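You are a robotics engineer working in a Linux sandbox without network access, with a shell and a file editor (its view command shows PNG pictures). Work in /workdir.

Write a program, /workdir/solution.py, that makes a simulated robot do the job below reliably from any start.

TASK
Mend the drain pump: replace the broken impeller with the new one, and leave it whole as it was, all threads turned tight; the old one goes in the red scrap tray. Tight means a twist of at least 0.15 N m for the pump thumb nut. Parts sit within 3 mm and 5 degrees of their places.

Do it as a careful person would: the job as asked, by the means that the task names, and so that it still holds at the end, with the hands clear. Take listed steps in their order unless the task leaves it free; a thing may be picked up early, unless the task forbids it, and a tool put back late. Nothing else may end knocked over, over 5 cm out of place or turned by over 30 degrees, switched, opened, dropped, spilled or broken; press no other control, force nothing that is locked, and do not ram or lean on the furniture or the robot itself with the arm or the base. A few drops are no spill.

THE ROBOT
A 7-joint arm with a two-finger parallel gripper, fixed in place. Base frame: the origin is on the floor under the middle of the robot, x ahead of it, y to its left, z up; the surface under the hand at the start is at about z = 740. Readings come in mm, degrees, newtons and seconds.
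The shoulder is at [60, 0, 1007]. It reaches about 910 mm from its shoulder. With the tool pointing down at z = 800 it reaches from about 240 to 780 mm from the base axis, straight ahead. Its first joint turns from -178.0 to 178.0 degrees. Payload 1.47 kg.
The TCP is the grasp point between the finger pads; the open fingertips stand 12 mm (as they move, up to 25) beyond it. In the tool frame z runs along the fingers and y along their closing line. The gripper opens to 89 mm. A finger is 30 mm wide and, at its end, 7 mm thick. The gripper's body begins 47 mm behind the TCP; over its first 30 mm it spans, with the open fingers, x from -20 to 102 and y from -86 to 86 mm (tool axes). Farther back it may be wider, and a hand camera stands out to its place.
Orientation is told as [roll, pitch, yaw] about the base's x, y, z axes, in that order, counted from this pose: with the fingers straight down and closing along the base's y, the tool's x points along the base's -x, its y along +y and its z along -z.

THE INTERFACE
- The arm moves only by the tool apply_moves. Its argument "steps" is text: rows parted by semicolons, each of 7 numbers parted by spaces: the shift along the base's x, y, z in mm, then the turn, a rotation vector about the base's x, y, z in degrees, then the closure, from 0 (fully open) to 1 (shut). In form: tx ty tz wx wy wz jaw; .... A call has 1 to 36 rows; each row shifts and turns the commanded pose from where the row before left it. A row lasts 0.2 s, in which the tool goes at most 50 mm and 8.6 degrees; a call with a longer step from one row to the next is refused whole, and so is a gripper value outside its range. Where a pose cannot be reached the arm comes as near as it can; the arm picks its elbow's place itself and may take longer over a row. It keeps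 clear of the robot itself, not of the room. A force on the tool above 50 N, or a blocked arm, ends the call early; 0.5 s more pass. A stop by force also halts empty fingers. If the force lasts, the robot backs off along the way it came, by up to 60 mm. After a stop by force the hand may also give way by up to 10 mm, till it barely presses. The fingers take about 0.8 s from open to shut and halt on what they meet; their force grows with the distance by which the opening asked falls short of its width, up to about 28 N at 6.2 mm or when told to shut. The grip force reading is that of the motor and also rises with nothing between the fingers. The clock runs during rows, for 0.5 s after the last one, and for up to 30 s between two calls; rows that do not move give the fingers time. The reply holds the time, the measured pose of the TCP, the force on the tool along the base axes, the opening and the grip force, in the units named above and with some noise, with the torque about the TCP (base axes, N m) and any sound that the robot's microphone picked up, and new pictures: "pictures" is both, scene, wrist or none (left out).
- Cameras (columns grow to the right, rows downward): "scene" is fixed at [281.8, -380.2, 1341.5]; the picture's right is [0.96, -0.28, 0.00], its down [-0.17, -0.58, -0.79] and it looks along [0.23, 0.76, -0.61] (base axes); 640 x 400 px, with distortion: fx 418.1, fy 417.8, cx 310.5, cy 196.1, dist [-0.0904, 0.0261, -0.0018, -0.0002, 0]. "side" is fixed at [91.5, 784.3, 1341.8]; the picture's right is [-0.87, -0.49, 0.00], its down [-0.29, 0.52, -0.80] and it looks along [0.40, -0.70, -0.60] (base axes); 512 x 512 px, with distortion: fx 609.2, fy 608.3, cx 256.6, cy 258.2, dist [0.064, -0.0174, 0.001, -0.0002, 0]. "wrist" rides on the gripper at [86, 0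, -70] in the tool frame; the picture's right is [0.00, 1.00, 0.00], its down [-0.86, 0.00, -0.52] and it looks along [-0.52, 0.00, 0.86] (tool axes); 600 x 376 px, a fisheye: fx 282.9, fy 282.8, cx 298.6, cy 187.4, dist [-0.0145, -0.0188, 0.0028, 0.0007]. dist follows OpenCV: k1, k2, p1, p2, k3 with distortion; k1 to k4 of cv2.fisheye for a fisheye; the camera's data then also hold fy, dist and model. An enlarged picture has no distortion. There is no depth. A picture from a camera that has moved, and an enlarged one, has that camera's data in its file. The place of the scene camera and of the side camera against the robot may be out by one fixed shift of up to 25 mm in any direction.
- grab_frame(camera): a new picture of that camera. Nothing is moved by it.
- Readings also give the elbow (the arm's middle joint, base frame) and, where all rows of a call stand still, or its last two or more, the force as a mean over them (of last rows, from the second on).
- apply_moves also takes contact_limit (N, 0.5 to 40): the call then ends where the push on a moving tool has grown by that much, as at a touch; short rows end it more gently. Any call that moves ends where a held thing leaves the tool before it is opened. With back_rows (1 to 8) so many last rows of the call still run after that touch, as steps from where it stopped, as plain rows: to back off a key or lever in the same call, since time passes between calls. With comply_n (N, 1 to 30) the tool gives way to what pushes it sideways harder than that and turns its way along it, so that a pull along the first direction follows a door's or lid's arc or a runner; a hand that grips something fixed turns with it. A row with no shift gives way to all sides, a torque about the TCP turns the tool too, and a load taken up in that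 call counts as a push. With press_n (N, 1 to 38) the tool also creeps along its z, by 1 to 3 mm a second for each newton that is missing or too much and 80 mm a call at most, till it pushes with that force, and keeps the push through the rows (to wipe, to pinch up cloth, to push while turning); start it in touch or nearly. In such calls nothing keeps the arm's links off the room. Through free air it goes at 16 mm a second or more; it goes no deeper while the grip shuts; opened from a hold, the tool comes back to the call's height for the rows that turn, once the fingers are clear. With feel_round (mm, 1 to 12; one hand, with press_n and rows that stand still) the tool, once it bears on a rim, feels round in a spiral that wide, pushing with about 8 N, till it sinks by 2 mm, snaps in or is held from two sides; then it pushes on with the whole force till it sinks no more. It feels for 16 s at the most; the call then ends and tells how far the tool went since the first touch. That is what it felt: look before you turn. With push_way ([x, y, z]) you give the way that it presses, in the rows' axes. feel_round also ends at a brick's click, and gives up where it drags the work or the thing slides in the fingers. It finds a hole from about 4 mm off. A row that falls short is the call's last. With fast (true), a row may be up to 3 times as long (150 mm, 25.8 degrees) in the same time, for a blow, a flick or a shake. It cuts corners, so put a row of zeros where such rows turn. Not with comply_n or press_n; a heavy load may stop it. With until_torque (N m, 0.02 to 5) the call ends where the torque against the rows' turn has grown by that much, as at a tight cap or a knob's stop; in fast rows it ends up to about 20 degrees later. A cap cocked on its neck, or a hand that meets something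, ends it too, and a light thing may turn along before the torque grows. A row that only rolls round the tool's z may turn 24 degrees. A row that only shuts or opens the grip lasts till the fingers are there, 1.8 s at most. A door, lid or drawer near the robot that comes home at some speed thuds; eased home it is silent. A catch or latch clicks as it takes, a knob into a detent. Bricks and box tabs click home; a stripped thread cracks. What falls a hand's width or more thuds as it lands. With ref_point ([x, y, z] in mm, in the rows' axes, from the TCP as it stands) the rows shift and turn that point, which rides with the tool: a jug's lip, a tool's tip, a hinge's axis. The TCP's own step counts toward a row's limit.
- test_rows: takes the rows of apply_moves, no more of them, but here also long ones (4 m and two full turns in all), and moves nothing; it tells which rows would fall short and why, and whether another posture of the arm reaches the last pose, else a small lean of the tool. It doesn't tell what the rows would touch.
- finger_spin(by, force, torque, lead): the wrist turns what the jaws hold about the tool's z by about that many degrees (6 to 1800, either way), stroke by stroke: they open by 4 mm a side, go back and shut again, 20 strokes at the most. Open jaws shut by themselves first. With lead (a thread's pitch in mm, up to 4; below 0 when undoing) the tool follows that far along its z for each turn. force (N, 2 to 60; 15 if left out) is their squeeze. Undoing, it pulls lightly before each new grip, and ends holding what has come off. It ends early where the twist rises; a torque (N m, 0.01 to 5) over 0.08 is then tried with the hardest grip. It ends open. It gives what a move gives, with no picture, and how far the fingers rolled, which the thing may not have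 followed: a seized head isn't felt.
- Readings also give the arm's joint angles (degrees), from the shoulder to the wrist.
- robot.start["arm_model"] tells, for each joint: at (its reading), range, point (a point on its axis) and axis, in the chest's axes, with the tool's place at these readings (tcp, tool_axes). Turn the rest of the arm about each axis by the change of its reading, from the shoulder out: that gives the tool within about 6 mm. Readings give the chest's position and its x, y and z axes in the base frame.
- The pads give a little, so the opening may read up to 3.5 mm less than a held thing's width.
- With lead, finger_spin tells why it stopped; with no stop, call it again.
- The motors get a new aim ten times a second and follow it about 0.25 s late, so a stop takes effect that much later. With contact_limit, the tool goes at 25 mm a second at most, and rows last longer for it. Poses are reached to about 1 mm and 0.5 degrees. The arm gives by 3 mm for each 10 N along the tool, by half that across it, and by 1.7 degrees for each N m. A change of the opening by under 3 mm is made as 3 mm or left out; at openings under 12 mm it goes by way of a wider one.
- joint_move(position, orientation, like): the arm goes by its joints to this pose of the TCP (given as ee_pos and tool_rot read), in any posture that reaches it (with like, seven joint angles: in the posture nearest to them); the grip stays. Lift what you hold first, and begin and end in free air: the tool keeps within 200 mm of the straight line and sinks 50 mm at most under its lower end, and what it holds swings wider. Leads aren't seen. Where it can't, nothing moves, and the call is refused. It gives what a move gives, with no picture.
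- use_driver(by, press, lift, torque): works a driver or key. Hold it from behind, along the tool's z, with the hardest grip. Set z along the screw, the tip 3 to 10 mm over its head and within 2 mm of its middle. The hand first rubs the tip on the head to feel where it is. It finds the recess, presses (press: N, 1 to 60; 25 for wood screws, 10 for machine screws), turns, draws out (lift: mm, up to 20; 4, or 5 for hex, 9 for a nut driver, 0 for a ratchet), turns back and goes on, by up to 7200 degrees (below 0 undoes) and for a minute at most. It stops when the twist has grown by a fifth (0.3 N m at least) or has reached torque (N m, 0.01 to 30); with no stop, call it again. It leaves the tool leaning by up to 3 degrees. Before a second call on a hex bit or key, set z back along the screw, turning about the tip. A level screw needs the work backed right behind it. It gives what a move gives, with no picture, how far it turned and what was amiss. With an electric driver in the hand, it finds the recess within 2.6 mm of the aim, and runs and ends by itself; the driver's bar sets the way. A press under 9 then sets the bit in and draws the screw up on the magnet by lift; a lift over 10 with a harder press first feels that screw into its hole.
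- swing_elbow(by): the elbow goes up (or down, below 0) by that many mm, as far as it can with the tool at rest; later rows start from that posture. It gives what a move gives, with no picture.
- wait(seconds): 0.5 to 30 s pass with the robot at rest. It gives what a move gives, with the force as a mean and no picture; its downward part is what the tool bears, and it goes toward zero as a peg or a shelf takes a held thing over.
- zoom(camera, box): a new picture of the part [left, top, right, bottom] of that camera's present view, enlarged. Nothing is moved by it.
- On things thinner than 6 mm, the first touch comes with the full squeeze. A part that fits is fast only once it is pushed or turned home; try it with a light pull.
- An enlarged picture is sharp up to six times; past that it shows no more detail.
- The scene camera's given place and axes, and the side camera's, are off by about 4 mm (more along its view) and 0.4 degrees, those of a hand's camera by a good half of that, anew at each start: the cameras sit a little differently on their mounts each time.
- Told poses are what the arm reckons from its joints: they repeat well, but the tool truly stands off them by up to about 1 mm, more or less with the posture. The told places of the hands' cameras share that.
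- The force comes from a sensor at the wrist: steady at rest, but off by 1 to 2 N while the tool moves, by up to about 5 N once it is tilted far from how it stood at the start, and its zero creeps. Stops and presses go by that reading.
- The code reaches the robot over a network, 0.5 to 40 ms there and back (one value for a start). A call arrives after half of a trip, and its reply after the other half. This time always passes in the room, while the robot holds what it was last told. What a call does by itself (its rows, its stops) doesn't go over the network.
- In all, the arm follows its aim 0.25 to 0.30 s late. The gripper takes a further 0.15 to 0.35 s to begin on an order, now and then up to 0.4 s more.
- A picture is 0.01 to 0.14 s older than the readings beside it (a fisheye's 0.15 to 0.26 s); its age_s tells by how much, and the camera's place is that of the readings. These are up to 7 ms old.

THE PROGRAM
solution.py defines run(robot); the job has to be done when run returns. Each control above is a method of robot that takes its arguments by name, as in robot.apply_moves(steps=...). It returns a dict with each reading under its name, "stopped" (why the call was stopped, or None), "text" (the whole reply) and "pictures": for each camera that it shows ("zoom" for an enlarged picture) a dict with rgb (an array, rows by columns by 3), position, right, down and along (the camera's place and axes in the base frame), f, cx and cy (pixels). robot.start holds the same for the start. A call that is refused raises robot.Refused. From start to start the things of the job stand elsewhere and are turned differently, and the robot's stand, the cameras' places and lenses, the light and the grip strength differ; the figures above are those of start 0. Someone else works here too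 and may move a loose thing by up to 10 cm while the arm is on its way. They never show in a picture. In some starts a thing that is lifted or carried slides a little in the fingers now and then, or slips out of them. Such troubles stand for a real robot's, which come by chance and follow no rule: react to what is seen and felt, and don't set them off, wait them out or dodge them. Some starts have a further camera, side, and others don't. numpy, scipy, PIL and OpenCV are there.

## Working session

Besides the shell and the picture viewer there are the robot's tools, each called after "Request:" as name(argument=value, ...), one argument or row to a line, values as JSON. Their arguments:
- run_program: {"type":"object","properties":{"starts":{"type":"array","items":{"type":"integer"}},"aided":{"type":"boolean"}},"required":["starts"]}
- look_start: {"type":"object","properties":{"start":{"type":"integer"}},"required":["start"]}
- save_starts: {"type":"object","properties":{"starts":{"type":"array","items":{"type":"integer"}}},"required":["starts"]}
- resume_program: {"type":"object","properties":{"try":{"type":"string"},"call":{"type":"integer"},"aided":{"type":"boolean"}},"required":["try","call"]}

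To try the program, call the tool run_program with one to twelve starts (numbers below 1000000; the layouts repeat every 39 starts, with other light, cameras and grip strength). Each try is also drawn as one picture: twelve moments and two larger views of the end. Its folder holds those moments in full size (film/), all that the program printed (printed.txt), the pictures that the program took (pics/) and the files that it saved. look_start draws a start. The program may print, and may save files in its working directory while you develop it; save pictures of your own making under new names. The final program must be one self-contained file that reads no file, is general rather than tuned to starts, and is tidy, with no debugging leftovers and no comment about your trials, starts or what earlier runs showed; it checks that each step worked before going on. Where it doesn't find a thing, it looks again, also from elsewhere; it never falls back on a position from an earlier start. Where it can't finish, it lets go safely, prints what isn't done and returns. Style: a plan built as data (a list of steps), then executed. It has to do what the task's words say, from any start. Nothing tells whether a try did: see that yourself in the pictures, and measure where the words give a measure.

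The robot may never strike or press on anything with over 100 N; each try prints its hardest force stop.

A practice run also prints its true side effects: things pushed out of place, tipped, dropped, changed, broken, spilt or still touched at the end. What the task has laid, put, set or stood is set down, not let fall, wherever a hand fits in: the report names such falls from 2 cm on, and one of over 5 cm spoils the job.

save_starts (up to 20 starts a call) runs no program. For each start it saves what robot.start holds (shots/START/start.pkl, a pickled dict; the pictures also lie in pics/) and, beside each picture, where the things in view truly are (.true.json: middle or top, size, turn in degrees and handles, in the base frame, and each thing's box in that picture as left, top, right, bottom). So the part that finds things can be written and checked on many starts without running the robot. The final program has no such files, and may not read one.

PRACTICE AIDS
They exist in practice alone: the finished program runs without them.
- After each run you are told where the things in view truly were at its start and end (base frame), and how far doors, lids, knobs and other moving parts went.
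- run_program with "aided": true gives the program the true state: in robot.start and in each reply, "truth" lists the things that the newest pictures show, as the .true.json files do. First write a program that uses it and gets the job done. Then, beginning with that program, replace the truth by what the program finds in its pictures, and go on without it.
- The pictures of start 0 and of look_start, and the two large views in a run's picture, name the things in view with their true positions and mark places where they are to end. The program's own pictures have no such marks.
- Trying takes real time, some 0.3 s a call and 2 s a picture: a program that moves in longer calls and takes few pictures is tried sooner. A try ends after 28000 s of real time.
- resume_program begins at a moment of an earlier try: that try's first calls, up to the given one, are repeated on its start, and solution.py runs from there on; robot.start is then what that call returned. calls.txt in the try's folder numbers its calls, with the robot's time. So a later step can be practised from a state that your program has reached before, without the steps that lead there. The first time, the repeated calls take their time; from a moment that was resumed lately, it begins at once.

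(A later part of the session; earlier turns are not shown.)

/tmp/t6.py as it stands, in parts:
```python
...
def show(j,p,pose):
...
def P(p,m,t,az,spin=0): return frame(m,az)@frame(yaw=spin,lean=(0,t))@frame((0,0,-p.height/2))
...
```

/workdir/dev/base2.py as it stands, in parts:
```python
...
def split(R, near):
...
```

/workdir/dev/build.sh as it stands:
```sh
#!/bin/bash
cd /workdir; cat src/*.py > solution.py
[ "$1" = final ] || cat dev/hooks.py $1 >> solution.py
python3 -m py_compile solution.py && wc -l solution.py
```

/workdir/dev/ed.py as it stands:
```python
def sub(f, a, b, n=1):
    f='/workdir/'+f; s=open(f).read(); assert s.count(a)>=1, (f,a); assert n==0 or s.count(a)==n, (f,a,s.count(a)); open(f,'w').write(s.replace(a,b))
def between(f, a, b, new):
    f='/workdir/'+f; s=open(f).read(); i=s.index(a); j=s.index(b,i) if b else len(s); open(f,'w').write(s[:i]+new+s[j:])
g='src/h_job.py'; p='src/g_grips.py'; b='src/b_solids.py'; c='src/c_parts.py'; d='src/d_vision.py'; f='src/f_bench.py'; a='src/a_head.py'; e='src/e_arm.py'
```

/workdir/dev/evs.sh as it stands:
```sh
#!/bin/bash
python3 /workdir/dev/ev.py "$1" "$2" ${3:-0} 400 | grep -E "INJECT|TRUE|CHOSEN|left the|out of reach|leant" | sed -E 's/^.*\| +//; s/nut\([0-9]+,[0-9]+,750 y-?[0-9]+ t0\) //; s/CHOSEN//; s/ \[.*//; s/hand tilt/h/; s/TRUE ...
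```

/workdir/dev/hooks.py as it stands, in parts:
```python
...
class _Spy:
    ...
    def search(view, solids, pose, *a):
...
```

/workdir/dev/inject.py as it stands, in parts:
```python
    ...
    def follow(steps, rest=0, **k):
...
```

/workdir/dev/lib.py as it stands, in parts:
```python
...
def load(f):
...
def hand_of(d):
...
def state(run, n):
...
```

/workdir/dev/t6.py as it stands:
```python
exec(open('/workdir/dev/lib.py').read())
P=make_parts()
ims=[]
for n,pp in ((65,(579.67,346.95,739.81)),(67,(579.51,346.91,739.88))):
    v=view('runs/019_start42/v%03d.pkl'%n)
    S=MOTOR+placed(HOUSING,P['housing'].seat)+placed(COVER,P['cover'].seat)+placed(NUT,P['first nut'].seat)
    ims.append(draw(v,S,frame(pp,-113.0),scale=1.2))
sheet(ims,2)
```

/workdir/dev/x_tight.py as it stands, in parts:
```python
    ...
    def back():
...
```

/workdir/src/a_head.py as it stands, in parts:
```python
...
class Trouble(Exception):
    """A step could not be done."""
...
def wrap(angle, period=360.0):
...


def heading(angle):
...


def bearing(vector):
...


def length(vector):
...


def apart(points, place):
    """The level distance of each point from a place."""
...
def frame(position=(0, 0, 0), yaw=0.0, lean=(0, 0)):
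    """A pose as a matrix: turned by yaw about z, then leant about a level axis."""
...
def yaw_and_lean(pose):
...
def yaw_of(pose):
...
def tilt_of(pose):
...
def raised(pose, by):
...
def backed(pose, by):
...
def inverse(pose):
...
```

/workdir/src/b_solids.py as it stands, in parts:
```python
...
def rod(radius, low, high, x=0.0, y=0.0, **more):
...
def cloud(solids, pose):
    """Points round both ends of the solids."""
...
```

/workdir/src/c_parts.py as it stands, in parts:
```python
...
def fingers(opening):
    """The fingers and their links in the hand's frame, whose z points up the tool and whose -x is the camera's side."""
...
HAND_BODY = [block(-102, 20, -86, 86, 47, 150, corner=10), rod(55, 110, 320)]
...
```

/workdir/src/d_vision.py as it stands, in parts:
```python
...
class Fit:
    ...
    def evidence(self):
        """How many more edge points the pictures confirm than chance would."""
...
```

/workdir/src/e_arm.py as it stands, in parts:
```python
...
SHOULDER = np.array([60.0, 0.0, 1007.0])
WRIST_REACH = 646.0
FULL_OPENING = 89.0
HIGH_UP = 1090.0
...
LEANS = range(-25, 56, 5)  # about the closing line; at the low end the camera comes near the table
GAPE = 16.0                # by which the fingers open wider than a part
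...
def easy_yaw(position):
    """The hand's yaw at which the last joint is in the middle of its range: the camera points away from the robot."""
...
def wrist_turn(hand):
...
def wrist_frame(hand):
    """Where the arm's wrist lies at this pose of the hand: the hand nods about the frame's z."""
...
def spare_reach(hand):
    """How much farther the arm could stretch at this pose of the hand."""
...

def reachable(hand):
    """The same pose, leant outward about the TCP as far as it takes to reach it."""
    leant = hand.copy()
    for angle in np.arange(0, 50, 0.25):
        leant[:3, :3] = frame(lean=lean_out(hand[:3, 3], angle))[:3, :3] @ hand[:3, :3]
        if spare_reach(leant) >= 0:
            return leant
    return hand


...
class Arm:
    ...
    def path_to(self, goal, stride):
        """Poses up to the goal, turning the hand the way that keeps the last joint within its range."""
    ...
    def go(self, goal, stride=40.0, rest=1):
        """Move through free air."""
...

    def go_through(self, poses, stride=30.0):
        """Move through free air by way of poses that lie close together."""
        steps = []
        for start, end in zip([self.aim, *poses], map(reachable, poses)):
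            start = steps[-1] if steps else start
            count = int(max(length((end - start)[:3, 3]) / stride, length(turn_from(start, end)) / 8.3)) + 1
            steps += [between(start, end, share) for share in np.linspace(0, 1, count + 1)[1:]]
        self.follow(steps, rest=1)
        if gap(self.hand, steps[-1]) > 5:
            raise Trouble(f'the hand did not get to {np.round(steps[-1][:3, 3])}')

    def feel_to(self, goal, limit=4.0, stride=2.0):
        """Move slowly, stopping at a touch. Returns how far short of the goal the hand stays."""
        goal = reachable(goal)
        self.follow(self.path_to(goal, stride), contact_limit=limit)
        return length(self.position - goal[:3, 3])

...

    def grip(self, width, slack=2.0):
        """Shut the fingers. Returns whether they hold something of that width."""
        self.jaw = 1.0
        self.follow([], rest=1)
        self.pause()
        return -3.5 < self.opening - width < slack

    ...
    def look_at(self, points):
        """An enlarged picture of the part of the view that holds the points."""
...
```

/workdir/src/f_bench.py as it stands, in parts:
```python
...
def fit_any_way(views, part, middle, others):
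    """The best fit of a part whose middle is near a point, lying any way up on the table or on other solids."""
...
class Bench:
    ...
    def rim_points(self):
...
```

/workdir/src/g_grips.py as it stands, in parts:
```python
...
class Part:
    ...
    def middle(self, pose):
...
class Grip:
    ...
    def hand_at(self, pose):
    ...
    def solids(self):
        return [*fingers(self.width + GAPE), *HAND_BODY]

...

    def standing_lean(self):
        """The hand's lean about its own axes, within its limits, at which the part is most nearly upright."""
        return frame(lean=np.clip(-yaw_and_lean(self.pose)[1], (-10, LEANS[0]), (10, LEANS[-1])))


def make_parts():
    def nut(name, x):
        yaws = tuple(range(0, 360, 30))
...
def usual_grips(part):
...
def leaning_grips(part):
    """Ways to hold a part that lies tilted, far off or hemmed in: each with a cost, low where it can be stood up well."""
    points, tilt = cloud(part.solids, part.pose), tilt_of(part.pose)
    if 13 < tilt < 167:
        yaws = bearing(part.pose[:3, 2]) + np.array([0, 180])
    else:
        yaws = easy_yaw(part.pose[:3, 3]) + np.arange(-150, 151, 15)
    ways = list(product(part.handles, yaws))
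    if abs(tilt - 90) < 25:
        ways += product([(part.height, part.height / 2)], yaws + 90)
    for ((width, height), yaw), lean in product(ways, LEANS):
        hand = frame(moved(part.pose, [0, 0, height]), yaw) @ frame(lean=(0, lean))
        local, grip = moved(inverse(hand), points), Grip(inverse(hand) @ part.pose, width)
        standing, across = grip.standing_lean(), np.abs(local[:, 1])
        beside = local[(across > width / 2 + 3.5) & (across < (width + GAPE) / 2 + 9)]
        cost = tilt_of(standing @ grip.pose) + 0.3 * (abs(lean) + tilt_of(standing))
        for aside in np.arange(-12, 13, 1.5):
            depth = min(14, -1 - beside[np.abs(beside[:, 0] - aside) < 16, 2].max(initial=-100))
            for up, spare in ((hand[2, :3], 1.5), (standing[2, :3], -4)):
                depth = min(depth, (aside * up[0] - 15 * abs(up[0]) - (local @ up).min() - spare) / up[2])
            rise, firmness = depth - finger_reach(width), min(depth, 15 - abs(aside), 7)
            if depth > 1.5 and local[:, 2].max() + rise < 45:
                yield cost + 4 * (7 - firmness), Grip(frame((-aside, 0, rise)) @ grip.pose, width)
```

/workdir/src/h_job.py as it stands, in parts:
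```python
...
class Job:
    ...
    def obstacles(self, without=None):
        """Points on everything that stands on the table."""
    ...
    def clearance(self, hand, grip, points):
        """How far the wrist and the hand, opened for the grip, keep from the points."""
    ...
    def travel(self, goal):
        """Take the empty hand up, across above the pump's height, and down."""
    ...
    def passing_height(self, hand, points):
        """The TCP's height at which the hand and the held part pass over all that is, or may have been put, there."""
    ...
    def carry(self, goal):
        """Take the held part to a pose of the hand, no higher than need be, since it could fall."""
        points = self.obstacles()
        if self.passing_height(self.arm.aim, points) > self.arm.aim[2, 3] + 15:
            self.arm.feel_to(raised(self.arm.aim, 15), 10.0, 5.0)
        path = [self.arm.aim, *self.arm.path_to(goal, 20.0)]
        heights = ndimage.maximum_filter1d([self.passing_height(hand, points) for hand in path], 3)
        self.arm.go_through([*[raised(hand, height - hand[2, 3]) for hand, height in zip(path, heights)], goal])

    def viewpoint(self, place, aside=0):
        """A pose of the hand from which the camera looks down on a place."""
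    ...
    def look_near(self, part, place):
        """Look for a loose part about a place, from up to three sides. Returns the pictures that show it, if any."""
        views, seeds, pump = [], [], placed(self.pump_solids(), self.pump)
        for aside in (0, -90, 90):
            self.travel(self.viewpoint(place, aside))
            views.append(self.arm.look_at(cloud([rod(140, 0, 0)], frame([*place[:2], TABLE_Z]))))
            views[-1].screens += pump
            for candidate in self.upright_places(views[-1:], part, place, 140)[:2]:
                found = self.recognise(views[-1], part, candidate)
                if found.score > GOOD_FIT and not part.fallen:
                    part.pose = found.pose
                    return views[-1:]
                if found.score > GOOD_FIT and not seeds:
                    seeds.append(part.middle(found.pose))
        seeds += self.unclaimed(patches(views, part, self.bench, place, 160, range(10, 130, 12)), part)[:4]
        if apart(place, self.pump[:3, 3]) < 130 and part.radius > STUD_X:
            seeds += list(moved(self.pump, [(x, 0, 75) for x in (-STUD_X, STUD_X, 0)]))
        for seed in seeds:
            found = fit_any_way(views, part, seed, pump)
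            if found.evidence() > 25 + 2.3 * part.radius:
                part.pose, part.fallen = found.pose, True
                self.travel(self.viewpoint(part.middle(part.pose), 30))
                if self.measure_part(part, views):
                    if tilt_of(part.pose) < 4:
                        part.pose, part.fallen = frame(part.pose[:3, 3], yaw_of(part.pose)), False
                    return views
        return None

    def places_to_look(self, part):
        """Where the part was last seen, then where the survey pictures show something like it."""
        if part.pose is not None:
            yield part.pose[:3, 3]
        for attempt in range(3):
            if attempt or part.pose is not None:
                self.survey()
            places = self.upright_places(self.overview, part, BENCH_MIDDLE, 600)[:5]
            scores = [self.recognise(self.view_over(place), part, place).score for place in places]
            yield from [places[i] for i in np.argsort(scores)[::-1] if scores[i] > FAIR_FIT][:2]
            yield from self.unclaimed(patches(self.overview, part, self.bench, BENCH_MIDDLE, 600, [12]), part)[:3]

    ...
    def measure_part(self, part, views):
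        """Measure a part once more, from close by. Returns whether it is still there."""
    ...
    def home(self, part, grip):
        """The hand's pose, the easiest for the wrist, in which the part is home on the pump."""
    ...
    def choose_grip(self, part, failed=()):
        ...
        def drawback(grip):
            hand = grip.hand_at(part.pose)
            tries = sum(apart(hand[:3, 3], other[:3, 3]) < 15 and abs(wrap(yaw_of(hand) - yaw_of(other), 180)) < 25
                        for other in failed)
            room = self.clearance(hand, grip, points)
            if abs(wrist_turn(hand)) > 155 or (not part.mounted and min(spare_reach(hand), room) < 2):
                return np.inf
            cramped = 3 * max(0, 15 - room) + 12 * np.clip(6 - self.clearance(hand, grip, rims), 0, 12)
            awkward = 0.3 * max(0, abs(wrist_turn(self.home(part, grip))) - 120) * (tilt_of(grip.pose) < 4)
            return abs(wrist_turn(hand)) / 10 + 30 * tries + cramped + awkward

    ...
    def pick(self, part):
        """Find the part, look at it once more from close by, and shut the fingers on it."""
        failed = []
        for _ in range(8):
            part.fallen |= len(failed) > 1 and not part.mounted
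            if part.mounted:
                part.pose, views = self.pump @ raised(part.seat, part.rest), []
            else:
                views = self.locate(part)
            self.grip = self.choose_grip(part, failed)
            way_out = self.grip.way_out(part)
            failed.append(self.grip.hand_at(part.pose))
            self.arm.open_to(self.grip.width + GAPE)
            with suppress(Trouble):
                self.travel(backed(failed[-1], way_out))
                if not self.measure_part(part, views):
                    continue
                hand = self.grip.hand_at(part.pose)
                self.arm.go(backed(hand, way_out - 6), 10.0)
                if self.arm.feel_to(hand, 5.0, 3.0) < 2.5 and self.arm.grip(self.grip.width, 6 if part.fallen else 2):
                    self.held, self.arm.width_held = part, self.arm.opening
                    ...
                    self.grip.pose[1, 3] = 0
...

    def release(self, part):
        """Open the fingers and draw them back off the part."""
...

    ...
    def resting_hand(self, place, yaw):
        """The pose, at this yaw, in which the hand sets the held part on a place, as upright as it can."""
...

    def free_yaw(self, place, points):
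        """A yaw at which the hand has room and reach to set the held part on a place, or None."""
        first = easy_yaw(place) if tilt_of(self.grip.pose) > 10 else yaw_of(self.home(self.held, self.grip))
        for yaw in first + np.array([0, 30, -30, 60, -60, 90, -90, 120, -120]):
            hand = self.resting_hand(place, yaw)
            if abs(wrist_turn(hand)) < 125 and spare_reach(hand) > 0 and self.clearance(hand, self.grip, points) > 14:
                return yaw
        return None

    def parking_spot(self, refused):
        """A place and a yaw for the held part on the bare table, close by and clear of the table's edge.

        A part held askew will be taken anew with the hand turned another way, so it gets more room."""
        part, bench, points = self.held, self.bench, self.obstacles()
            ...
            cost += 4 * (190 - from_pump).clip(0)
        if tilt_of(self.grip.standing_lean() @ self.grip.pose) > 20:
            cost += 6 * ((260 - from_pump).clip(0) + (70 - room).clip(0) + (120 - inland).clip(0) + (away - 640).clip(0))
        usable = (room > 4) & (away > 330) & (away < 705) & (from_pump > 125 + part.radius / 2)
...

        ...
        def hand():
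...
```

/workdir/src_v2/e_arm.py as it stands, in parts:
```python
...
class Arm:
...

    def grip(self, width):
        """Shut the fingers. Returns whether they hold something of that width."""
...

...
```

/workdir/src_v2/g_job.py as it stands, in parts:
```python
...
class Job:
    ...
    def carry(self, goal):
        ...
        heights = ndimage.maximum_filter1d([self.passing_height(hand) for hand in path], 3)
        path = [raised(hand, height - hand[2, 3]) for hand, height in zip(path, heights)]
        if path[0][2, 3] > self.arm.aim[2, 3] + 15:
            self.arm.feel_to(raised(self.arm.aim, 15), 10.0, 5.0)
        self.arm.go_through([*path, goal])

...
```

```bash
cd /workdir; ls runs | tail -30; grep -n -A14 "GRIP .* None" runs/026_start8*/log.txt | grep -E "GRIP|  t" | sed -E 's/^runs\/026_//; s/T \[.*op/op/; s/ j \[.*//' | cut -c1-190 | sed -n 1,50p
```

```text
025_start54
025_start55
025_start56
025_start57
025_start58
025_start70
026_start101
026_start109
026_start48
026_start78
026_start80
026_start87
027_start109
027_start82
027_start83
027_start84
027_start85
027_start86
028_start88
028_start89
028_start90
028_start91
028_start92
028_start93
029_start94
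029_start95
029_start96
029_start97
029_start98
029_start99
start80/log.txt:62:    GRIP [ 21.77   0.   -32.1 ] 125.37 [ -0.08 -45.1 ] None
start80/log.txt-64-  t74.9 4x [0.0, 0.0, 15.0, 0.0, 0.0, 0.0] j1.00 {'contact_limit': 10.0} -> [593.3, 650.6, 798.6] [0.1, 45.1, -159.5] F [-0.1, -0.1, -0.3] op 14.8
start80/log.txt-65-  t78.3 14x [-138.9, -163.3, 3.6, -0.6, -0.1, -30.1] j1.00  -> [454.7, 487.5, 802.5] [0.2, 45.2, 170.3] F [-0.5, -0.1, -0.5] op 14.8
start80/log.txt-71-    GRIP [ 22.92   0.3  -32.59] 124.1 [ -1.12 -45.28] True
start80/log.txt-72-  t82.1 14x [0.5, 0.9, -28.0, -0.9, -0.0, -0.3] j1.00 {'contact_limit': 3.5} -> [454.7, 488.6, 780.1] [1.1, 44.9, 171.0] F [-0.3, -0.6, 0.8] opped in row 14: the force on 
start80/log.txt-74-  t83.2 1x [0.0, 0.0, 0.0, 0.0, 0.0, 0.0] j0.65  -> [454.7, 488.5, 780.1] [1.1, 44.9, 171.0] F [-0.07, -0.48, 0.3] op 30.8
start80/log.txt-75-  t85.0 6x [-17.7, 3.4, 17.9, 0.0, 0.0, 0.0] j0.65 {'contact_limit': 8.0} -> [437.7, 492.1, 798.2] [1.1, 44.9, 171.0] F [-0.2, -0.2, -0.6] op 30.8
start80/log.txt:182:    GRIP [ -0.18   0.   -31.74] 0.09 [0. 0.] None
start80/log.txt-184-  t215.9 5x [-0.1, -0.1, 12.8, 0.0, 0.0, -0.1] j1.00 {'contact_limit': 10.0} -> [563.7, 396.5, 891.0] [-0.1, 0.0, -138.5] F [0.1, -0.2, -0.8] op 24.0
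start80/log.txt-186-  t219.3 13x [54.4, -126.6, -95.0, -0.0, -0.0, -30.0] j1.00  -> [616.8, 269.5, 795.6] [-0.1, 0.0, -168.3] F [0.28, -0.27, -0.92] op 24.0
start80/log.txt-192-    GRIP [ -0.28   0.25 -31.55] 0.09 [-0.02 -0.3 ] True
start80/log.txt-193-  t223.5 15x [-0.1, 0.3, -29.2, 0.0, -0.3, -0.0] j1.00 {'contact_limit': 3.5} -> [617.2, 270.2, 771.6] [-0.1, 0.1, -168.3] F [-0.1, -0.1, 0.1] opped in row 15: the force 
start80/log.txt-195-  t224.6 1x [0.0, 0.0, 0.0, 0.0, 0.0, 0.0] j0.55  -> [617.2, 270.3, 771.6] [-0.1, 0.1, -168.3] F [-0.04, -0.13, -0.17] op 39.6
start80/log.txt-196-  t226.3 6x [-0.1, -0.0, 26.5, 0.0, 0.0, 0.0] j0.55 {'contact_limit': 8.0} -> [616.8, 270.0, 797.8] [-0.1, 0.0, -168.3] F [0.1, -0.1, -0.5] op 39.6
start80/log.txt:297:    GRIP [  0.22   0.   -31.91] -0.19 [0.1 0. ] None
start80/log.txt-299-  t352.8 5x [0.1, 0.1, 12.9, 0.1, 0.0, 0.1] j1.00 {'contact_limit': 10.0} -> [488.8, 330.3, 891.4] [-0.1, 0.1, -138.4] F [0.0, -0.4, -0.5] op 24.0
start80/log.txt-301-  t356.8 16x [-26.5, -96.4, -95.1, -0.0, 0.0, -90.0] j1.00  -> [461.7, 233.7, 795.8] [-0.2, -0.1, 131.6] F [0.1, -0.4, -0.5] op 24.0
start80/log.txt-307-    GRIP [ -0.94   0.41 -31.96] -0.19 [ 0.06 -0.34] True
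start80/log.txt-308-  t361.0 15x [-0.5, 1.3, -28.9, -0.3, -0.2, 0.0] j1.00 {'contact_limit': 3.5} -> [462.3, 235.5, 772.2] [-0.2, -0.1, 131.6] F [0.1, -0.5, 0.3] opped in row 15: the force o
start80/log.txt-310-  t362.1 1x [0.0, 0.0, 0.0, 0.0, 0.0, 0.0] j0.55  -> [462.3, 235.6, 772.2] [0.0, 0.4, 131.6] F [-0.01, -0.22, -0.05] op 39.6
start80/log.txt-311-  t363.9 6x [-0.1, 0.1, 26.1, 0.0, 0.0, 0.0] j0.55 {'contact_limit': 8.0} -> [461.9, 235.2, 798.3] [0.0, 0.4, 131.6] F [-0.1, -0.4, 0.0] op 39.6
start80/log.txt:327:    GRIP [  0.01   0.   -32.72] -0.22 [0.  0.1] None
start80/log.txt-329-  t378.9 9x [0.1, -0.1, 24.4, -0.1, 0.1, 0.2] j1.00 {'contact_limit': 10.0} -> [524.9, 363.2, 891.3] [0.0, -0.1, -138.3] F [0.1, -0.2, -0.7] op 26.4
start80/log.txt-331-  t384.1 23x [152.9, -320.8, -94.9, 0.0, 0.0, 0.0] j1.00  -> [676.8, 42.3, 796.4] [0.0, 0.0, -138.3] F [0.26, -0.53, -0.46] op 26.4
start80/log.txt-337-    GRIP [ -0.99   0.18 -32.77] -0.07 [ 0.03 -0.22] True
start80/log.txt-338-  t388.5 15x [-0.7, -0.7, -28.9, 0.2, -0.2, 0.0] j1.00 {'contact_limit': 3.5} -> [677.6, 41.9, 772.6] [0.0, 0.0, -138.3] F [0.0, -0.5, 0.2] opped in row 15: the force on 
start80/log.txt-340-  t389.6 1x [0.0, 0.0, 0.0, 0.0, 0.0, 0.0] j0.52  -> [676.7, 41.7, 772.7] [0.0, 0.0, -138.3] F [0.2, -0.34, 0.16] op 42.8
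start80/log.txt-341-  t391.8 8x [-0.1, -0.1, 38.3, 0.0, 0.0, 0.0] j0.52 {'contact_limit': 8.0} -> [676.8, 42.8, 811.3] [0.0, 0.0, -138.3] F [0.0, -0.3, 0.1] op 42.8
start80/log.txt:357:    GRIP [  0.05   0.   -39.65] 42.9 [-0.3  0.1] None
start80/log.txt-359-  t408.2 11x [0.1, 0.0, 31.2, -0.2, 0.1, 0.1] j1.00 {'contact_limit': 10.0} -> [525.1, 364.0, 871.9] [0.3, -0.1, 178.4] F [0.2, 0.0, -0.6] op 58.0
start80/log.txt-361-  t409.6 4x [0.0, 0.0, 15.0, 0.0, 0.0, 0.0] j1.00 {'contact_limit': 10.0} -> [525.2, 364.6, 886.9] [0.3, -0.1, 178.4] F [0.1, -0.1, -0.5] op 58.0
start80/log.txt-362-  t415.2 25x [-63.3, -369.8, -83.7, 0.0, 0.0, 0.0] j1.00  -> [461.2, -5.9, 803.5] [0.2, -0.1, 178.4] F [0.2, -0.2, -0.2] op 58.0
start80/log.txt-368-    GRIP [  0.06   0.23 -39.76] 43.2 [-0.23 -0.14] True
start80/log.txt-369-  t419.6 15x [0.1, 0.2, -28.9, 0.0, -0.2, 0.0] j1.00 {'contact_limit': 3.5} -> [461.4, -5.8, 779.6] [0.2, -0.1, 178.4] F [0.0, -0.3, 0.6] opped in row 15: the force on th
start80/log.txt-371-  t420.7 1x [0.0, 0.0, 0.0, 0.0, 0.0, 0.0] j0.17  -> [461.4, -5.8, 779.6] [0.2, -0.1, 178.4] F [-0.06, -0.15, 0.33] op 74.0
start80/log.txt:388:    GRIP [ -0.22   0.   -34.27] -0.18 [-0.3  0.1] None
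start80/log.txt-390-  t436.6 1x [0.1, -0.1, 1.5, 0.0, 0.0, 0.0] j1.00  -> [525.7, 363.2, 841.0] [0.3, -0.1, -138.3] F [0.9, 0.2, -2.2] op 14.8
start80/log.txt-391-  t437.3 1x [0.2, 0.0, 1.5, 0.0, 0.0, 0.0] j1.00  -> [525.7, 363.2, 841.0] [0.3, -0.1, -138.3] F [1.8, 1.1, -6.7] op 14.8
start80/log.txt-392-  t438.0 1x [0.4, 0.2, 1.5, 0.0, 0.0, 0.0] j1.00  -> [525.6, 363.2, 841.0] [0.3, -0.1, -138.3] F [1.6, 1.2, -9.7] op 14.8
start80/log.txt-393-  t438.8 1x [0.3, 0.2, 1.5, 0.0, 0.0, 0.0] j1.00  -> [527.4, 364.5, 850.7] [0.3, 0.1, -138.3] F [-2.0, -1.1, 1.1] op']
start80/log.txt-394-  t440.1 4x [-1.2, -0.4, 10.8, -0.2, -0.1, 0.1] j1.00 {'contact_limit': 10.0} -> [525.1, 363.3, 857.9] [0.3, -0.1, -138.3] F [0.0, 0.0, -0.1] op 14.8
start80/log.txt-397-  t444.4 18x [20.4, -229.4, -55.7, 0.0, 0.0, 0.0] j1.00  -> [545.1, 133.0, 801.9] [0.3, -0.1, -138.3] F [-0.2, -0.2, -0.1] op 14.8
start80/log.txt:436:    GRIP [  0.32   0.   -38.89] 90.09 [-0.1  0.3] None
start80/log.txt-439-  t472.6 4x [0.0, 0.0, 15.0, 0.0, 0.0, 0.0] j1.00 {'contact_limit': 10.0} -> [462.6, 486.9, 794.9] [0.0, -0.3, -154.2] F [0.0, -0.3, -0.3] op 14.8
start80/log.txt-440-  t475.6 12x [63.9, -123.0, 74.7, -0.2, 0.2, 15.6] j1.00  -> [526.4, 364.0, 868.7] [-0.2, -0.4, -138.4] F [0.0, -0.2, -0.4] op 14.8
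start80/log.txt-445-    GRIP [  0.59  -0.11 -38.94] 90.25 [-0.09  0.09] True
start80/log.txt-450-  t477.6 3x [0.7, 0.4, -6.7, 0.1, -0.2, -0.3] j1.00  -> [526.3, 364.0, 862.2] [0.0, 0.1, -138.9] F [-0.1, -0.4, -0.1] op 14.8
start80/log.txt:494:    GRIP [  0.03   0.   -39.41] 42.81 [-0.2  0. ] None
start80/log.txt-497-  t516.6 4x [0.0, 0.0, 15.0, 0.0, 0.0, 0.0] j1.00 {'contact_limit': 10.0} -> [461.3, -5.7, 793.4] [0.2, 0.0, 178.8] F [0.5, -0.3, -0.6] op 58.0
start80/log.txt-498-  t522.3 25x [65.1, 369.9, 84.7, -0.1, 0.0, 0.0] j1.00  -> [527.3, 364.4, 878.9] [0.2, 0.0, 178.8] F [0.1, -0.4, -0.7] op 58.0
```

```bash
cd /workdir && cat > /tmp/nod.py <<'EOF'
exec(open('/workdir/dev/lib.py').read())
import re
m=pickle.load(open('/workdir/shots/0/start.pkl','rb'))['arm_model']
print(m['range'])
def nod(hand):
    away = wrist_frame(hand)[:3, 3] - SHOULDER
    span = min(length(away), WRIST_REACH)
    pitch = np.arctan2(-away[2], length(away[:2])) + np.arccos((span ** 2 + 351 ** 2 - 298 ** 2) / (2 * 351 * span)) + np.radians(13)
    return np.degrees(np.arcsin(hand[:3, 2] @ (np.sin(pitch) * heading(bearing(away)) + [0, 0, np.cos(pitch)])))
rows=[]
for f in glob.glob('runs/02[6-9]*/log.txt'):
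    for l in open(f):
        mm=re.search(r'-> (\[.*?\]) (\[.*?\]) F .* j (\[.*?\])',l)
        if mm:
            p,r,j=[json.loads(x) for x in mm.groups()]
            h=hand_of(dict(ee_pos=p,tool_rot=r)); rows.append((nod(h),tilt_of(h),*j,apart(p,SHOULDER),'reach' in l))
R=np.array(rows); print(len(R))
for lo in range(-40,100,10):
    s=R[(R[:,0]>=lo)&(R[:,0]<lo+10)]
    if len(s): print(lo,len(s),'j6-nod pct',np.round(np.percentile(s[:,7]-s[:,0],[5,50,95])),'|j5| pct',np.percentile(abs(s[:,6]),[50,95,100]),'|j3|',np.percentile(abs(s[:,4]),[50,95,100]),'reachmsgs',s[:,-1].sum())
EOF
python3 /tmp/nod.py
```

```text
[[-175.0, 175.0], [-116.0, 118.0], [-175.0, 175.0], [-3.0, 181.0], [-175.0, 175.0], [-95.0, 178.0], [-175.0, 175.0]]
11626
-40 31 j6-nod pct [-4.  8. 92.] |j5| pct [ 23. 147. 155.] |j3| [ 58. 118. 130.] reachmsgs 3.0
-30 8 j6-nod pct [21. 64. 90.] |j5| pct [111. 121. 121.] |j3| [ 29. 101. 101.] reachmsgs 0.0
-20 41 j6-nod pct [-0.  6. 54.] |j5| pct [ 19.  98. 107.] |j3| [ 54. 174. 176.] reachmsgs 2.0
-10 59 j6-nod pct [-12.   5.  36.] |j5| pct [ 32. 104. 111.] |j3| [ 32. 151. 172.] reachmsgs 0.0
0 84 j6-nod pct [-0.  1. 36.] |j5| pct [ 10.  70. 124.] |j3| [ 10. 150. 162.] reachmsgs 0.0
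10 135 j6-nod pct [ 0.  7. 55.] |j5| pct [14. 80. 85.] |j3| [ 20.   90.3 135. ] reachmsgs 2.0
20 292 j6-nod pct [-0.  1. 39.] |j5| pct [ 10.  66. 130.] |j3| [ 18.  132.7 157. ] reachmsgs 0.0
30 1792 j6-nod pct [-0.  1.  6.] |j5| pct [ 6.   28.45 81.  ] |j3| [ 19. 151. 174.] reachmsgs 0.0
40 1681 j6-nod pct [-0.  1. 23.] |j5| pct [  5.  48. 113.] |j3| [ 17. 142. 174.] reachmsgs 0.0
50 4333 j6-nod pct [-0.  1.  3.] |j5| pct [ 8. 23. 55.] |j3| [ 18.  48. 162.] reachmsgs 0.0
60 2268 j6-nod pct [-0.  1.  4.] |j5| pct [ 10.  26. 100.] |j3| [ 15.  41. 174.] reachmsgs 0.0
70 517 j6-nod pct [ 0.  2. 17.] |j5| pct [ 15.  38. 104.] |j3| [ 19. 146. 171.] reachmsgs 4.0
80 256 j6-nod pct [ 0.  1. 11.] |j5| pct [11. 30. 37.] |j3| [ 14.   150.25 167.  ] reachmsgs 0.0
```

```bash
cd /workdir && for r in 94 95 96 97 98 99; do echo "== $r"; cat runs/029_start$r/printed.txt | cut -c1-200 | tail -4; grep INJECT runs/029_start$r/log.txt | cut -c1-60 | tr '\n' ';'; echo; done; cat dev/inject.py
```

```text
== 94
The housing slipped out of the fingers.
The old impeller slipped out of the fingers.
The new impeller slipped out of the fingers.
The pump is mended.
INJECT drop first nut row 3 of 11;INJECT drop cover row 1 of 13;INJECT drop housing row 18 of 23;INJECT drop old impeller row 2 of 17;INJECT drop new impeller row 7 of 15;
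== 95
The first nut slipped out of the fingers.
Stopped: the hand did not get to [362. 330. 793.]. Not done: take the first nut off; undo the second nut; take the second nut off; take the cover off; take the housing off; put the old impeller in the
INJECT drop first nut row 8 of 12;
== 96
The first nut slipped out of the fingers.
Stopped: the hand did not get to [648.  77. 796.]. Not done: take the first nut off; undo the second nut; take the second nut off; take the cover off; take the housing off; put the old impeller in the
INJECT drop first nut row 9 of 11;
== 97
The cover slipped out of the fingers.
The housing slipped out of the fingers.
The old impeller slipped out of the fingers.
The pump is mended.
INJECT drop first nut row 3 of 11;INJECT drop cover row 14 of 20;INJECT drop housing row 5 of 13;INJECT drop old impeller row 1 of 14;
== 98
The first nut slipped out of the fingers.
Stopped: the first nut could not be brought to its place. Not done: take the first nut off; undo the second nut; take the second nut off; take the cover off; take the housing off; put the old impeller
INJECT drop first nut row 10 of 13;
== 99
The housing slipped out of the fingers.
The old impeller slipped out of the fingers.
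The new impeller slipped out of the fingers.
The pump is mended.
INJECT drop first nut row 3 of 15;INJECT drop cover row 18 of 19;INJECT drop housing row 8 of 23;INJECT drop old impeller row 9 of 17;INJECT drop new impeller row 10 of 13;

# ---- drop injection (practice only): open the jaws part way through the n-th carry of a part
import os as _os
_plan = _js.loads('''@PLAN@''')
_rng = np.random.default_rng(); _count = {}; _state = dict(job=None)
_carry = Job.carry
def _inj_carry(s, goal):
    name = s.held.name; _count[name] = _count.get(name, 0) + 1
    _state['job'] = s if [name, _count[name]] in _plan else None
    try: return _carry(s, goal)
    finally: _state['job'] = None
Job.carry = _inj_carry
_gt = Arm.go_through
def _inj_gt(s, poses, stride=30.0):
    if _state['job'] is None: return _gt(s, poses, stride)
    real = s.follow
    def follow(steps, rest=0, **k):
        del s.follow
        cut = int(_rng.integers(1, len(steps)))
        rows = []; path = [s.aim, *steps[:min(cut + 4, len(steps))]]
        jaw = float(np.clip(1 - (s.opening + 8) / FULL_OPENING, 0, 1))
        path = path[-36:] if len(path) <= 36 else path
        if len(path) > 36: real(path[1:-30]); cut -= len(path) - 31; path = path[-31:]
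        for i, (b, a) in enumerate(zip(path, path[1:])): rows.append((*(a - b)[:3, 3], *turn_from(b, a), jaw if i >= cut - 1 else 1.0))
        rows += [(0, 0, 0, 0, 0, 0, jaw)] * 2
        note('INJECT drop', _state['job'].held.name, 'row', cut, 'of', len(steps))
        s.note(s.robot.apply_moves(steps='; '.join(' '.join('%.4f' % v for v in r) for r in rows)))
        s.aim = s.hand; s.width_held = None
        raise Dropped('injected')
    s.follow = follow
    return _gt(s, poses, stride)
Arm.go_through = _inj_gt
```

```bash
cd /workdir && python3 dev/ev.py 029_start98 nut 0 26; ls runs/029_start98/s*.pkl | head -8
```

```text
    INJECT drop first nut row 10 of 13
161 #release #pick #look_near v014 | TRUE nut(550,294,750 y45 t180)
172 v015 v016 |  ANYWAY first nut [550. 294. 750.] -> [550.5 293.8 750.6] tilt 179 az -17 score 0.73 ev 161
177 v017 |  CHOSEN w 23.7 tilt0 179 hand tilt 55 wrist 91 after 99 [ -0.4 -0.2 -12.6] (3s)
188 v018 |  GRIP [ -0.92 0. -12.44] -57.05 [ -2.83 124.21] None
194 #carry #set_down #measure_grip v019 | TRUE nut(653,77,779 y41 t100)
     GRIP [ -1.1 -0.59 -12.82] -57.08 [ -2.83 124.82] True
       !['stopped in row 15: the force on the tool changed by as much ']
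202 #release |  -> set_down True
206 #look_near v020 | TRUE nut(650,84,751 y32 t67)
216 v021 v022 |  ANYWAY first nut [651. 82. 750.] -> [650. 83.9 751.6] tilt 68 az -52 score 0.64 ev 112
234 v023 #pick #look_near v024 v025 v026 |  ANYWAY first nut [652. 81. 750.] -> [650.6 83.7 752.6] tilt 68 az -55 score 0.52 ev 70
239 v027 |  CHOSEN w 23.7 tilt0 67 hand tilt 30 wrist -61 after 42 [ 19.4 -0. -16.1] (7s)
250 v028 |  GRIP [ 19.35 0. -15.8 ] 178.96 [ -0.43 -96.95] None
256 #carry #set_down #measure_grip v029 | TRUE nut(654,77,776 y86 t40)
     GRIP [ 19.69 0.5 -14.96] 178.96 [ -0.42 -95.89] True
       !['stopped in row 14: the force on the tool changed by as much ']
264 #release |  -> set_down True
271 #look_near v030 | TRUE nut(660,78,751 y97 t67)
280 v031 v032 |  ANYWAY first nut [662. 78. 750.] -> [660.4 77.1 751.2] tilt 68 az 13 score 0.68 ev 125
297 v033 #pick #look_near v034 v035 v036 |  ANYWAY first nut [661. 77. 750.] -> [660.4 77. 751.8] tilt 69 az 13 score 0.58 ev 93
302 v037 |  CHOSEN w 23.7 tilt0 68 hand tilt 20 wrist 6 after 33 [ 18. 0. -17.9] (2s)
313 v038 |  GRIP [ 18.09 0. -17.66] -178.18 [ 0.05 -87.48] None
319 #carry #set_down #measure_grip v039 | TRUE nut(667,54,776 y82 t31)
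     GRIP [ 18.13 0.3 -17.42] -178.18 [ 0.05 -86.89] True
       !['stopped in row 15: the force on the tool changed by as much ']
runs/029_start98/s011.pkl
runs/029_start98/s014.pkl
runs/029_start98/s020.pkl
runs/029_start98/s024.pkl
runs/029_start98/s030.pkl
runs/029_start98/s034.pkl
runs/029_start98/s040.pkl
runs/029_start98/s044.pkl
```

```bash
cd /workdir && dev/evs.sh 029_start99 housing 0 1500; dev/evs.sh 029_start95 nut 0 900
```

```text
 INJECT drop housing row 8 of 23;(715,167,756 y-93 t180); w 58 tilt0 180 h 45 wrist -30 after 110;(623,-64,803 y-92 t110);(566,-58,756 y-67 t180); w 58 tilt0 180 h 55 wrist -0 after 100;(559,-72,803 y-93 t100);(508,-74,756 y-57 t180); w 58 tilt0 180 h 55 wrist -0 after 100;(537,-69,799 y-90 t100);(477,-53,756 y-62 t180); w 58 tilt0 180 h 55 wrist -0 after 100;(536,-70,801 y-92 t100);(476,-59,756 y-59 t180); w 58 tilt0 180 h 55 wrist -0 after 100; !['out of reach, approached as far as the arm can: row 5 (row 5'];(538,-70,800 y-91 t100);(482,-52,756 y-64 t180); w 58 tilt0 180 h 55 wrist -0 after 100;(536,-70,797 y-94 t98); w 58 tilt0 180 h 55 wrist 0 after 100; !['out of reach, approached as far as the arm can: row 5 (row 5']; w 58 tilt0 180 h 55 wrist 30 after 100;(538,-76,804 y-98 t100);(482,-68,756 y-59 t180); w 58 tilt0 180 h 55 wrist -0 after 100; !['out of reach, approached as far as the arm can: row 5 (row 5']; w 58 tilt0 180 h 55 wrist 30 after 100;(538,-77,806 y-98 t100);(472,-66,756 y-71 t180); w 58 tilt0 180 h 55 wrist -0 after 100; !['out of reach, approached as far as the arm can: row 5 (row 5']; w 58 tilt0 180 h 25 wrist 29 after 100;(536,-78,808 y-99 t100);(530,-82,781 y-99 t90); w 58 tilt0 90 h 20 wrist 0 after 15;(508,-79,797 y-89 t16);(521,-81,756 y-97 t0);

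 INJECT drop first nut row 8 of 12;(417,318,752 y140 t90); w 23.7 tilt0 94 h 55 wrist 5 after 14;!['out of reach, approached as far as the arm can: row 8 (row 8'];!['out of reach, approached as far as the arm can: row 2 (row 2'];
```

```bash
cd /workdir && cp -r src src_v3 && cat > /tmp/e1.py <<'EOF'
exec(open('/workdir/dev/ed.py').read())
# arm: nod
sub(e,"WRIST_REACH = 646.0\n","UPPER_ARM, FOREARM, WRIST_REACH = 298.0, 351.0, 646.0\n")
sub(e,'''def reachable(hand):
''','''def nod(hand):
    """How far the wrist bends down at this pose of the hand, with the elbow up; below zero the arm twists itself."""
    away = wrist_frame(hand)[:3, 3] - SHOULDER
    span = min(length(away), WRIST_REACH)
    bend = np.arccos(min(1.0, (span ** 2 + FOREARM ** 2 - UPPER_ARM ** 2) / (2 * FOREARM * span)))
    slope = bend - np.arcsin(away[2] / length(away)) + np.radians(13)
    return np.degrees(np.arcsin(hand[:3, 2] @ (np.sin(slope) * heading(bearing(away)) + [0, 0, np.cos(slope)])))


def comes_easily(hand):
    return spare_reach(hand) > 2 and nod(hand) > -3


def reachable(hand):
''')
sub(e,'''    def go_through(self, poses, stride=30.0):''','''    def go_through(self, poses, stride=30.0, **stops):''')
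sub(e,'''        self.follow(steps, rest=1)
''','''        self.follow(steps, rest=1, **stops)
''')
sub(e,'''    def feel_to(self, goal, limit=4.0, stride=2.0):''','''    def feel_to(self, goal, limit=4.0, stride=2.0, rest=0):''')
sub(e,'''self.follow(self.path_to(goal, stride), contact_limit=limit)''','''self.follow(self.path_to(goal, stride), rest, contact_limit=limit)''')
sub(e,'''    def grip(self, width, slack=2.0):''','''    def grip(self, width):''')
sub(e,'''< slack''','''< max(2.0, 0.06 * width)''')
# grips
sub(p,'''        return [*fingers(self.width + GAPE), *HAND_BODY]''','''        """The opened hand, and where its fingertips go as they shut."""
        return [*fingers(self.width + GAPE), *fingers(self.width)[::4], *HAND_BODY]''')
sub(p,'''    def standing_lean(self):
        """The hand's lean about its own axes, within its limits, at which the part is most nearly upright."""
        return frame(lean=np.clip(-yaw_and_lean(self.pose)[1], (-10, LEANS[0]), (10, LEANS[-1])))
''','''    def standing_lean(self):
        """The hand's lean about its own axes, within its limits, at which the part is most nearly upright."""
        return frame(lean=np.clip(-yaw_and_lean(self.pose)[1], (-10, LEANS[0]), (10, LEANS[-1])))

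    def tilt_left(self):
        return tilt_of(self.standing_lean() @ self.pose)
''')
sub(p,'''        cost = tilt_of(standing @ grip.pose) + 0.3 * (abs(lean) + tilt_of(standing))
''','''        perch = ((part.middle(grip.pose) - local) @ standing[2, :3]).max() - part.height / 2
        cost = grip.tilt_left() + 0.3 * (abs(lean) + tilt_of(standing)) + 0.7 * max(perch, 0)
''')
# job
sub(g,'''        self.arm.go_through([*[raised(hand, height - hand[2, 3]) for hand, height in zip(path, heights)], goal])
''','''        path = [raised(hand, height - hand[2, 3]) for hand, height in zip(path, heights)]
        self.arm.go_through([*path, goal], **({'contact_limit': 12} if self.held.fallen else {}))
''')
sub(g,'''            if abs(wrist_turn(hand)) > 155 or (not part.mounted and min(spare_reach(hand), room) < 2):''',
'''            if abs(wrist_turn(hand)) > 155 or not (part.mounted or (comes_easily(hand) and room > 2)):''')
between(g,'''                hand = self.grip.hand_at(part.pose)
                self.arm.go(backed(hand, way_out - 6), 10.0)''','''    def release(self, part):''','''                hand, unloaded = self.grip.hand_at(part.pose), self.arm.force
                self.arm.go(backed(hand, way_out - 6), 10.0)
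                if self.arm.feel_to(hand, 5.0, 3.0) < 2.5 and self.arm.grip(self.grip.width):
                    self.held, self.arm.width_held = part, self.arm.opening
                    self.grip.pose = inverse(self.arm.hand) @ part.pose
                    self.grip.pose[1, 3] = 0
                    if not part.fallen or self.comes_up_alone(unloaded):
                        return
                self.release(part)
        raise Trouble(f'the {part.name} could not be gripped')

    def comes_up_alone(self, unloaded):
        """Lift the held part clear and weigh it. If it is caught, or something hangs on to it, set it back."""
        start = self.arm.aim
        rise = max(self.passing_height(start, self.obstacles()) - start[2, 3], 15)
        if self.arm.feel_to(raised(start, rise), 10.0, 5.0, rest=2) < 2.5 and length(self.arm.force - unloaded) < 1.6:
            return True
        self.arm.feel_to(start, 8.0, 5.0)
        return False

''')
between(g,'''    def free_yaw(self, place, points):''','''    def parking_spot''','''    def free_yaw(self, place, points):
        """A yaw at which the hand has room and reach to set the held part on a place, or None.

        A part that will not stand yet is laid crosswise to the arm, since the hand leans best to its sides."""
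        first = easy_yaw(place) if tilt_of(self.grip.pose) > 10 else yaw_of(self.home(self.held, self.grip))
        best_turn = 90 if self.grip.tilt_left() > 20 else 0
        for yaw in first + np.array(sorted(range(-120, 121, 30), key=lambda by: abs(abs(by) - best_turn))):
            hand = self.resting_hand(place, yaw)
            if abs(wrist_turn(hand)) < 125 and comes_easily(hand) and self.clearance(hand, self.grip, points) > 14:
                return yaw
        return None

''')
sub(g,'''        if tilt_of(self.grip.standing_lean() @ self.grip.pose) > 20:''','''        if self.grip.tilt_left() > 20:''')
sub(g,"(away - 640).clip(0))","(away - 580).clip(0))")
between(g,'''        for seed in seeds:
            found = fit_any_way''','''    def places_to_look''','''        for seed in seeds:
            self.travel(self.viewpoint(seed, 30))
            close = self.arm.look_at(cloud([rod(1.4 * part.radius + 15, -15, 15)], frame(seed)))
            close.screens += pump
            found = fit_any_way([close, *views], part, seed, pump)
            if found.evidence() > 25 + 2.3 * part.radius:
                part.pose, part.fallen = found.pose, True
                if self.measure_part(part, views):
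                    if tilt_of(part.pose) < 4:
                        part.pose, part.fallen = frame(part.pose[:3, 3], yaw_of(part.pose)), False
                    return views
        return None

''')
EOF
python3 /tmp/e1.py && sed -i 's/def _inj_gt(s, poses, stride=30.0):/def _inj_gt(s, poses, stride=30.0, **st):/; s/return _gt(s, poses, stride)/return _gt(s, poses, stride, **st)/' dev/inject.py && dev/build.sh && cat >> /tmp/t6.py <<'EOF'
j,p,_,_=state('029_start98',34); show(j,p,P(p,[660.4,77,751.8],68,13)); show(j,p,P(p,[600,77,751.8],68,100)); show(j,p,P(p,[600,77,751.8],68,-80))
j,p,_,_=state('029_start95',14); show(j,p,P(p,[417,318,752],92,50)); show(j,p,P(p,[417,318,752],92,230))
import glob
fs=sorted(glob.glob('runs/029_start99/s*.pkl'))
for f in fs:
    s=pickle.load(open(f,'rb'))
    if s['part']=='housing' and s['parts']['housing'][3]:
        j,p,_,_=state('029_start99',int(f[-7:-4])); break
for az in (0,40,80,120): show(j,p,P(p,[536,-70,756],179.9,az))
EOF
python3 /tmp/t6.py
```

```text
1789 solution.py
first nut r 542 tilt 91 w 21 lean 5 wrist 22 after 81 room 15 rims 7 own -0.2 3.6s
[424. 568. 740.] 5.920235663275646
first nut r 445 tilt 92 w 21 lean 0 wrist 30 after 82 room 2 rims 65 own -0.4 6.5s
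first nut r 676 tilt 69 w 21 lean 0 wrist 22 after 59 room 12 rims 42 own -3.2 4.5s
housing r 633 tilt 89 w 58 lean 15 wrist 9 after 19 room 16 rims 10 own -1.6 0.1s
new impeller r 660 tilt 0 w 15 lean 0 wrist 63 after 0 room 42 rims 38 own 0.0 0.1s
new impeller r 760 tilt 0 w 15 lean 15 wrist 15 after 0 room 75 rims 17 own -0.2 2.7s
new impeller r 860 tilt 0 w 15 lean 40 wrist 0 after 0 room 13 rims 35 own -0.1 22.0s
new impeller r 870 tilt 0 w 15 lean 50 wrist -15 after 0 room 28 rims 43 own 0.0 24.5s
new impeller r 880 tilt 0 w 15 lean 55 wrist -15 after 0 room 20 rims 43 own 0.0 23.4s
first nut r 596 tilt 68 w 23.7 lean 20 wrist 6 after 33 room 16 rims 50 own 0.4 2.2s
first nut r 546 tilt 68 w 21 lean 0 wrist 2 after 58 room 16 rims 7 own -2.1 6.1s
first nut r 545 tilt 68 w 21 lean 0 wrist 2 after 58 room 16 rims 7 own -2.1 6.4s
first nut r 468 tilt 92 w 23.7 lean 15 wrist 8 after 22 room 11 rims 6 own 0.4 1.7s
first nut r 488 tilt 92 w 23.7 lean 15 wrist 8 after 52 room 13 rims 7 own 0.4 1.7s
housing r 481 tilt 180 w 58 lean 25 wrist -59 after 100 room 100 rims 91 own -0.1 1.1s
housing r 481 tilt 180 w 58 lean 25 wrist -30 after 100 room 100 rims 67 own -0.1 0.9s
housing r 481 tilt 180 w 58 lean 25 wrist 0 after 100 room 62 rims 54 own -0.1 0.7s
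housing r 481 tilt 180 w 58 lean 25 wrist 15 after 100 room 65 rims 45 own -0.1 0.8s
```

```bash
cd /workdir && cat > /tmp/e2.py <<'EOF'
exec(open('/workdir/dev/ed.py').read())
between(g,'''        def drawback(grip):''','''    def pick(self, part):''','''        def drawback(grip):
            hand = grip.hand_at(part.pose)
            if abs(wrist_turn(hand)) > 155 or not (part.mounted or comes_easily(hand)):
                return np.inf
            room = self.clearance(hand, grip, points)
            if room < 2 and not part.mounted:
                return np.inf
            tries = sum(apart(hand[:3, 3], other[:3, 3]) < 15 and abs(wrap(yaw_of(hand) - yaw_of(other), 180)) < 25
                        for other in failed)
            cramped = 3 * max(0, 15 - room) + 12 * np.clip(6 - self.clearance(hand, grip, rims), 0, 12)
            awkward = 0.3 * max(0, abs(wrist_turn(self.home(part, grip))) - 120) * (tilt_of(grip.pose) < 4)
            return abs(wrist_turn(hand)) / 10 + 30 * tries + cramped + awkward

        best, least = None, np.inf
        for grip in usual_grips(part) * (tilt_of(part.pose) < 18):
            if (total := drawback(grip) - 100) < least:
                best, least = grip, total
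        for cost, grip in sorted(leaning_grips(part), key=lambda way: way[0]) if least > 0 and not part.mounted else []:
            if cost < least and (total := cost + drawback(grip)) < least:
                best, least = grip, total
        if best is None:
            raise Trouble(f'the hand cannot get at the {part.name}')
        return best

''')
EOF
python3 /tmp/e2.py; python3 --version; cat > /tmp/t7.py <<'EOF'
exec(open('/tmp/t6.py').read().split('j,p,_,_=')[0])
j,p,_,_=state('029_start98',34); print(np.round(j.pump[:3,3]),np.round(j.bench.scrap_tray[:3,3]),np.round(j.bench.parts_tray[:3,3]))
p.pose=P(p,[600,77,751.8],68,100); pts=j.obstacles(p); seen=set()
for cost,grip in sorted(leaning_grips(p),key=lambda w:w[0]):
    h=grip.hand_at(p.pose); k=(grip.width,round(tilt_of(h)),round(wrist_turn(h)),round(grip.tilt_left()))
    if k in seen: continue
    seen.add(k); print(k,'cost %.0f nod %.0f reach %.0f room %.0f rims %.0f'%(cost,nod(h),spare_reach(h),j.clearance(h,grip,pts),j.clearance(h,grip,j.bench.rim_points())))
    if len(seen)>22: break
EOF
python3 /tmp/t7.py
```

```text
Python 3.13.15
[431. 231. 740.] [522.  40. 740.] [505. 499. 740.]
(23.7, 50, -89, 0) cost 20 nod 35 reach 141 room 10 rims -2
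(23.7, 25, 91, 0) cost 20 nod 38 reach 169 room 18 rims -2
(23.7, 55, -89, 0) cost 20 nod 35 reach 133 room 3 rims -2
(23.7, 55, -90, 0) cost 20 nod 35 reach 132 room 4 rims -2
(23.7, 15, 91, 0) cost 20 nod 38 reach 174 room 21 rims -2
(23.7, 45, -89, 0) cost 20 nod 36 reach 148 room 11 rims -2
(23.7, 20, 91, 0) cost 20 nod 38 reach 172 room 20 rims -3
(23.7, 50, -90, 0) cost 20 nod 36 reach 140 room 11 rims -2
(23.7, 15, 90, 0) cost 22 nod 38 reach 174 room 21 rims -2
(23.7, 10, 90, 3) cost 23 nod 39 reach 175 room 22 rims -2
(23.7, 10, 91, 3) cost 23 nod 39 reach 175 room 23 rims -2
(23.7, 40, -89, 3) cost 23 nod 36 reach 154 room 15 rims -2
(23.7, 45, -90, 0) cost 26 nod 36 reach 146 room 14 rims -2
(23.7, 20, 90, 0) cost 26 nod 38 reach 171 room 20 rims -2
(23.7, 5, 91, 8) cost 27 nod 39 reach 177 room 26 rims -2
(23.7, 5, 92, 8) cost 27 nod 39 reach 177 room 32 rims -3
(23.7, 35, -89, 8) cost 27 nod 37 reach 160 room 24 rims -2
(23.7, 10, 92, 3) cost 27 nod 39 reach 176 room 27 rims -3
(23.7, 25, 90, 0) cost 29 nod 38 reach 167 room 18 rims -2
(23.7, 30, -89, 13) cost 30 nod 37 reach 165 room 34 rims -2
(23.7, 0, 91, 13) cost 30 nod 38 reach 177 room 31 rims -2
(23.7, 0, 92, 13) cost 30 nod 38 reach 177 room 37 rims -3
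(23.7, 5, 90, 8) cost 31 nod 39 reach 176 room 26 rims -2
```

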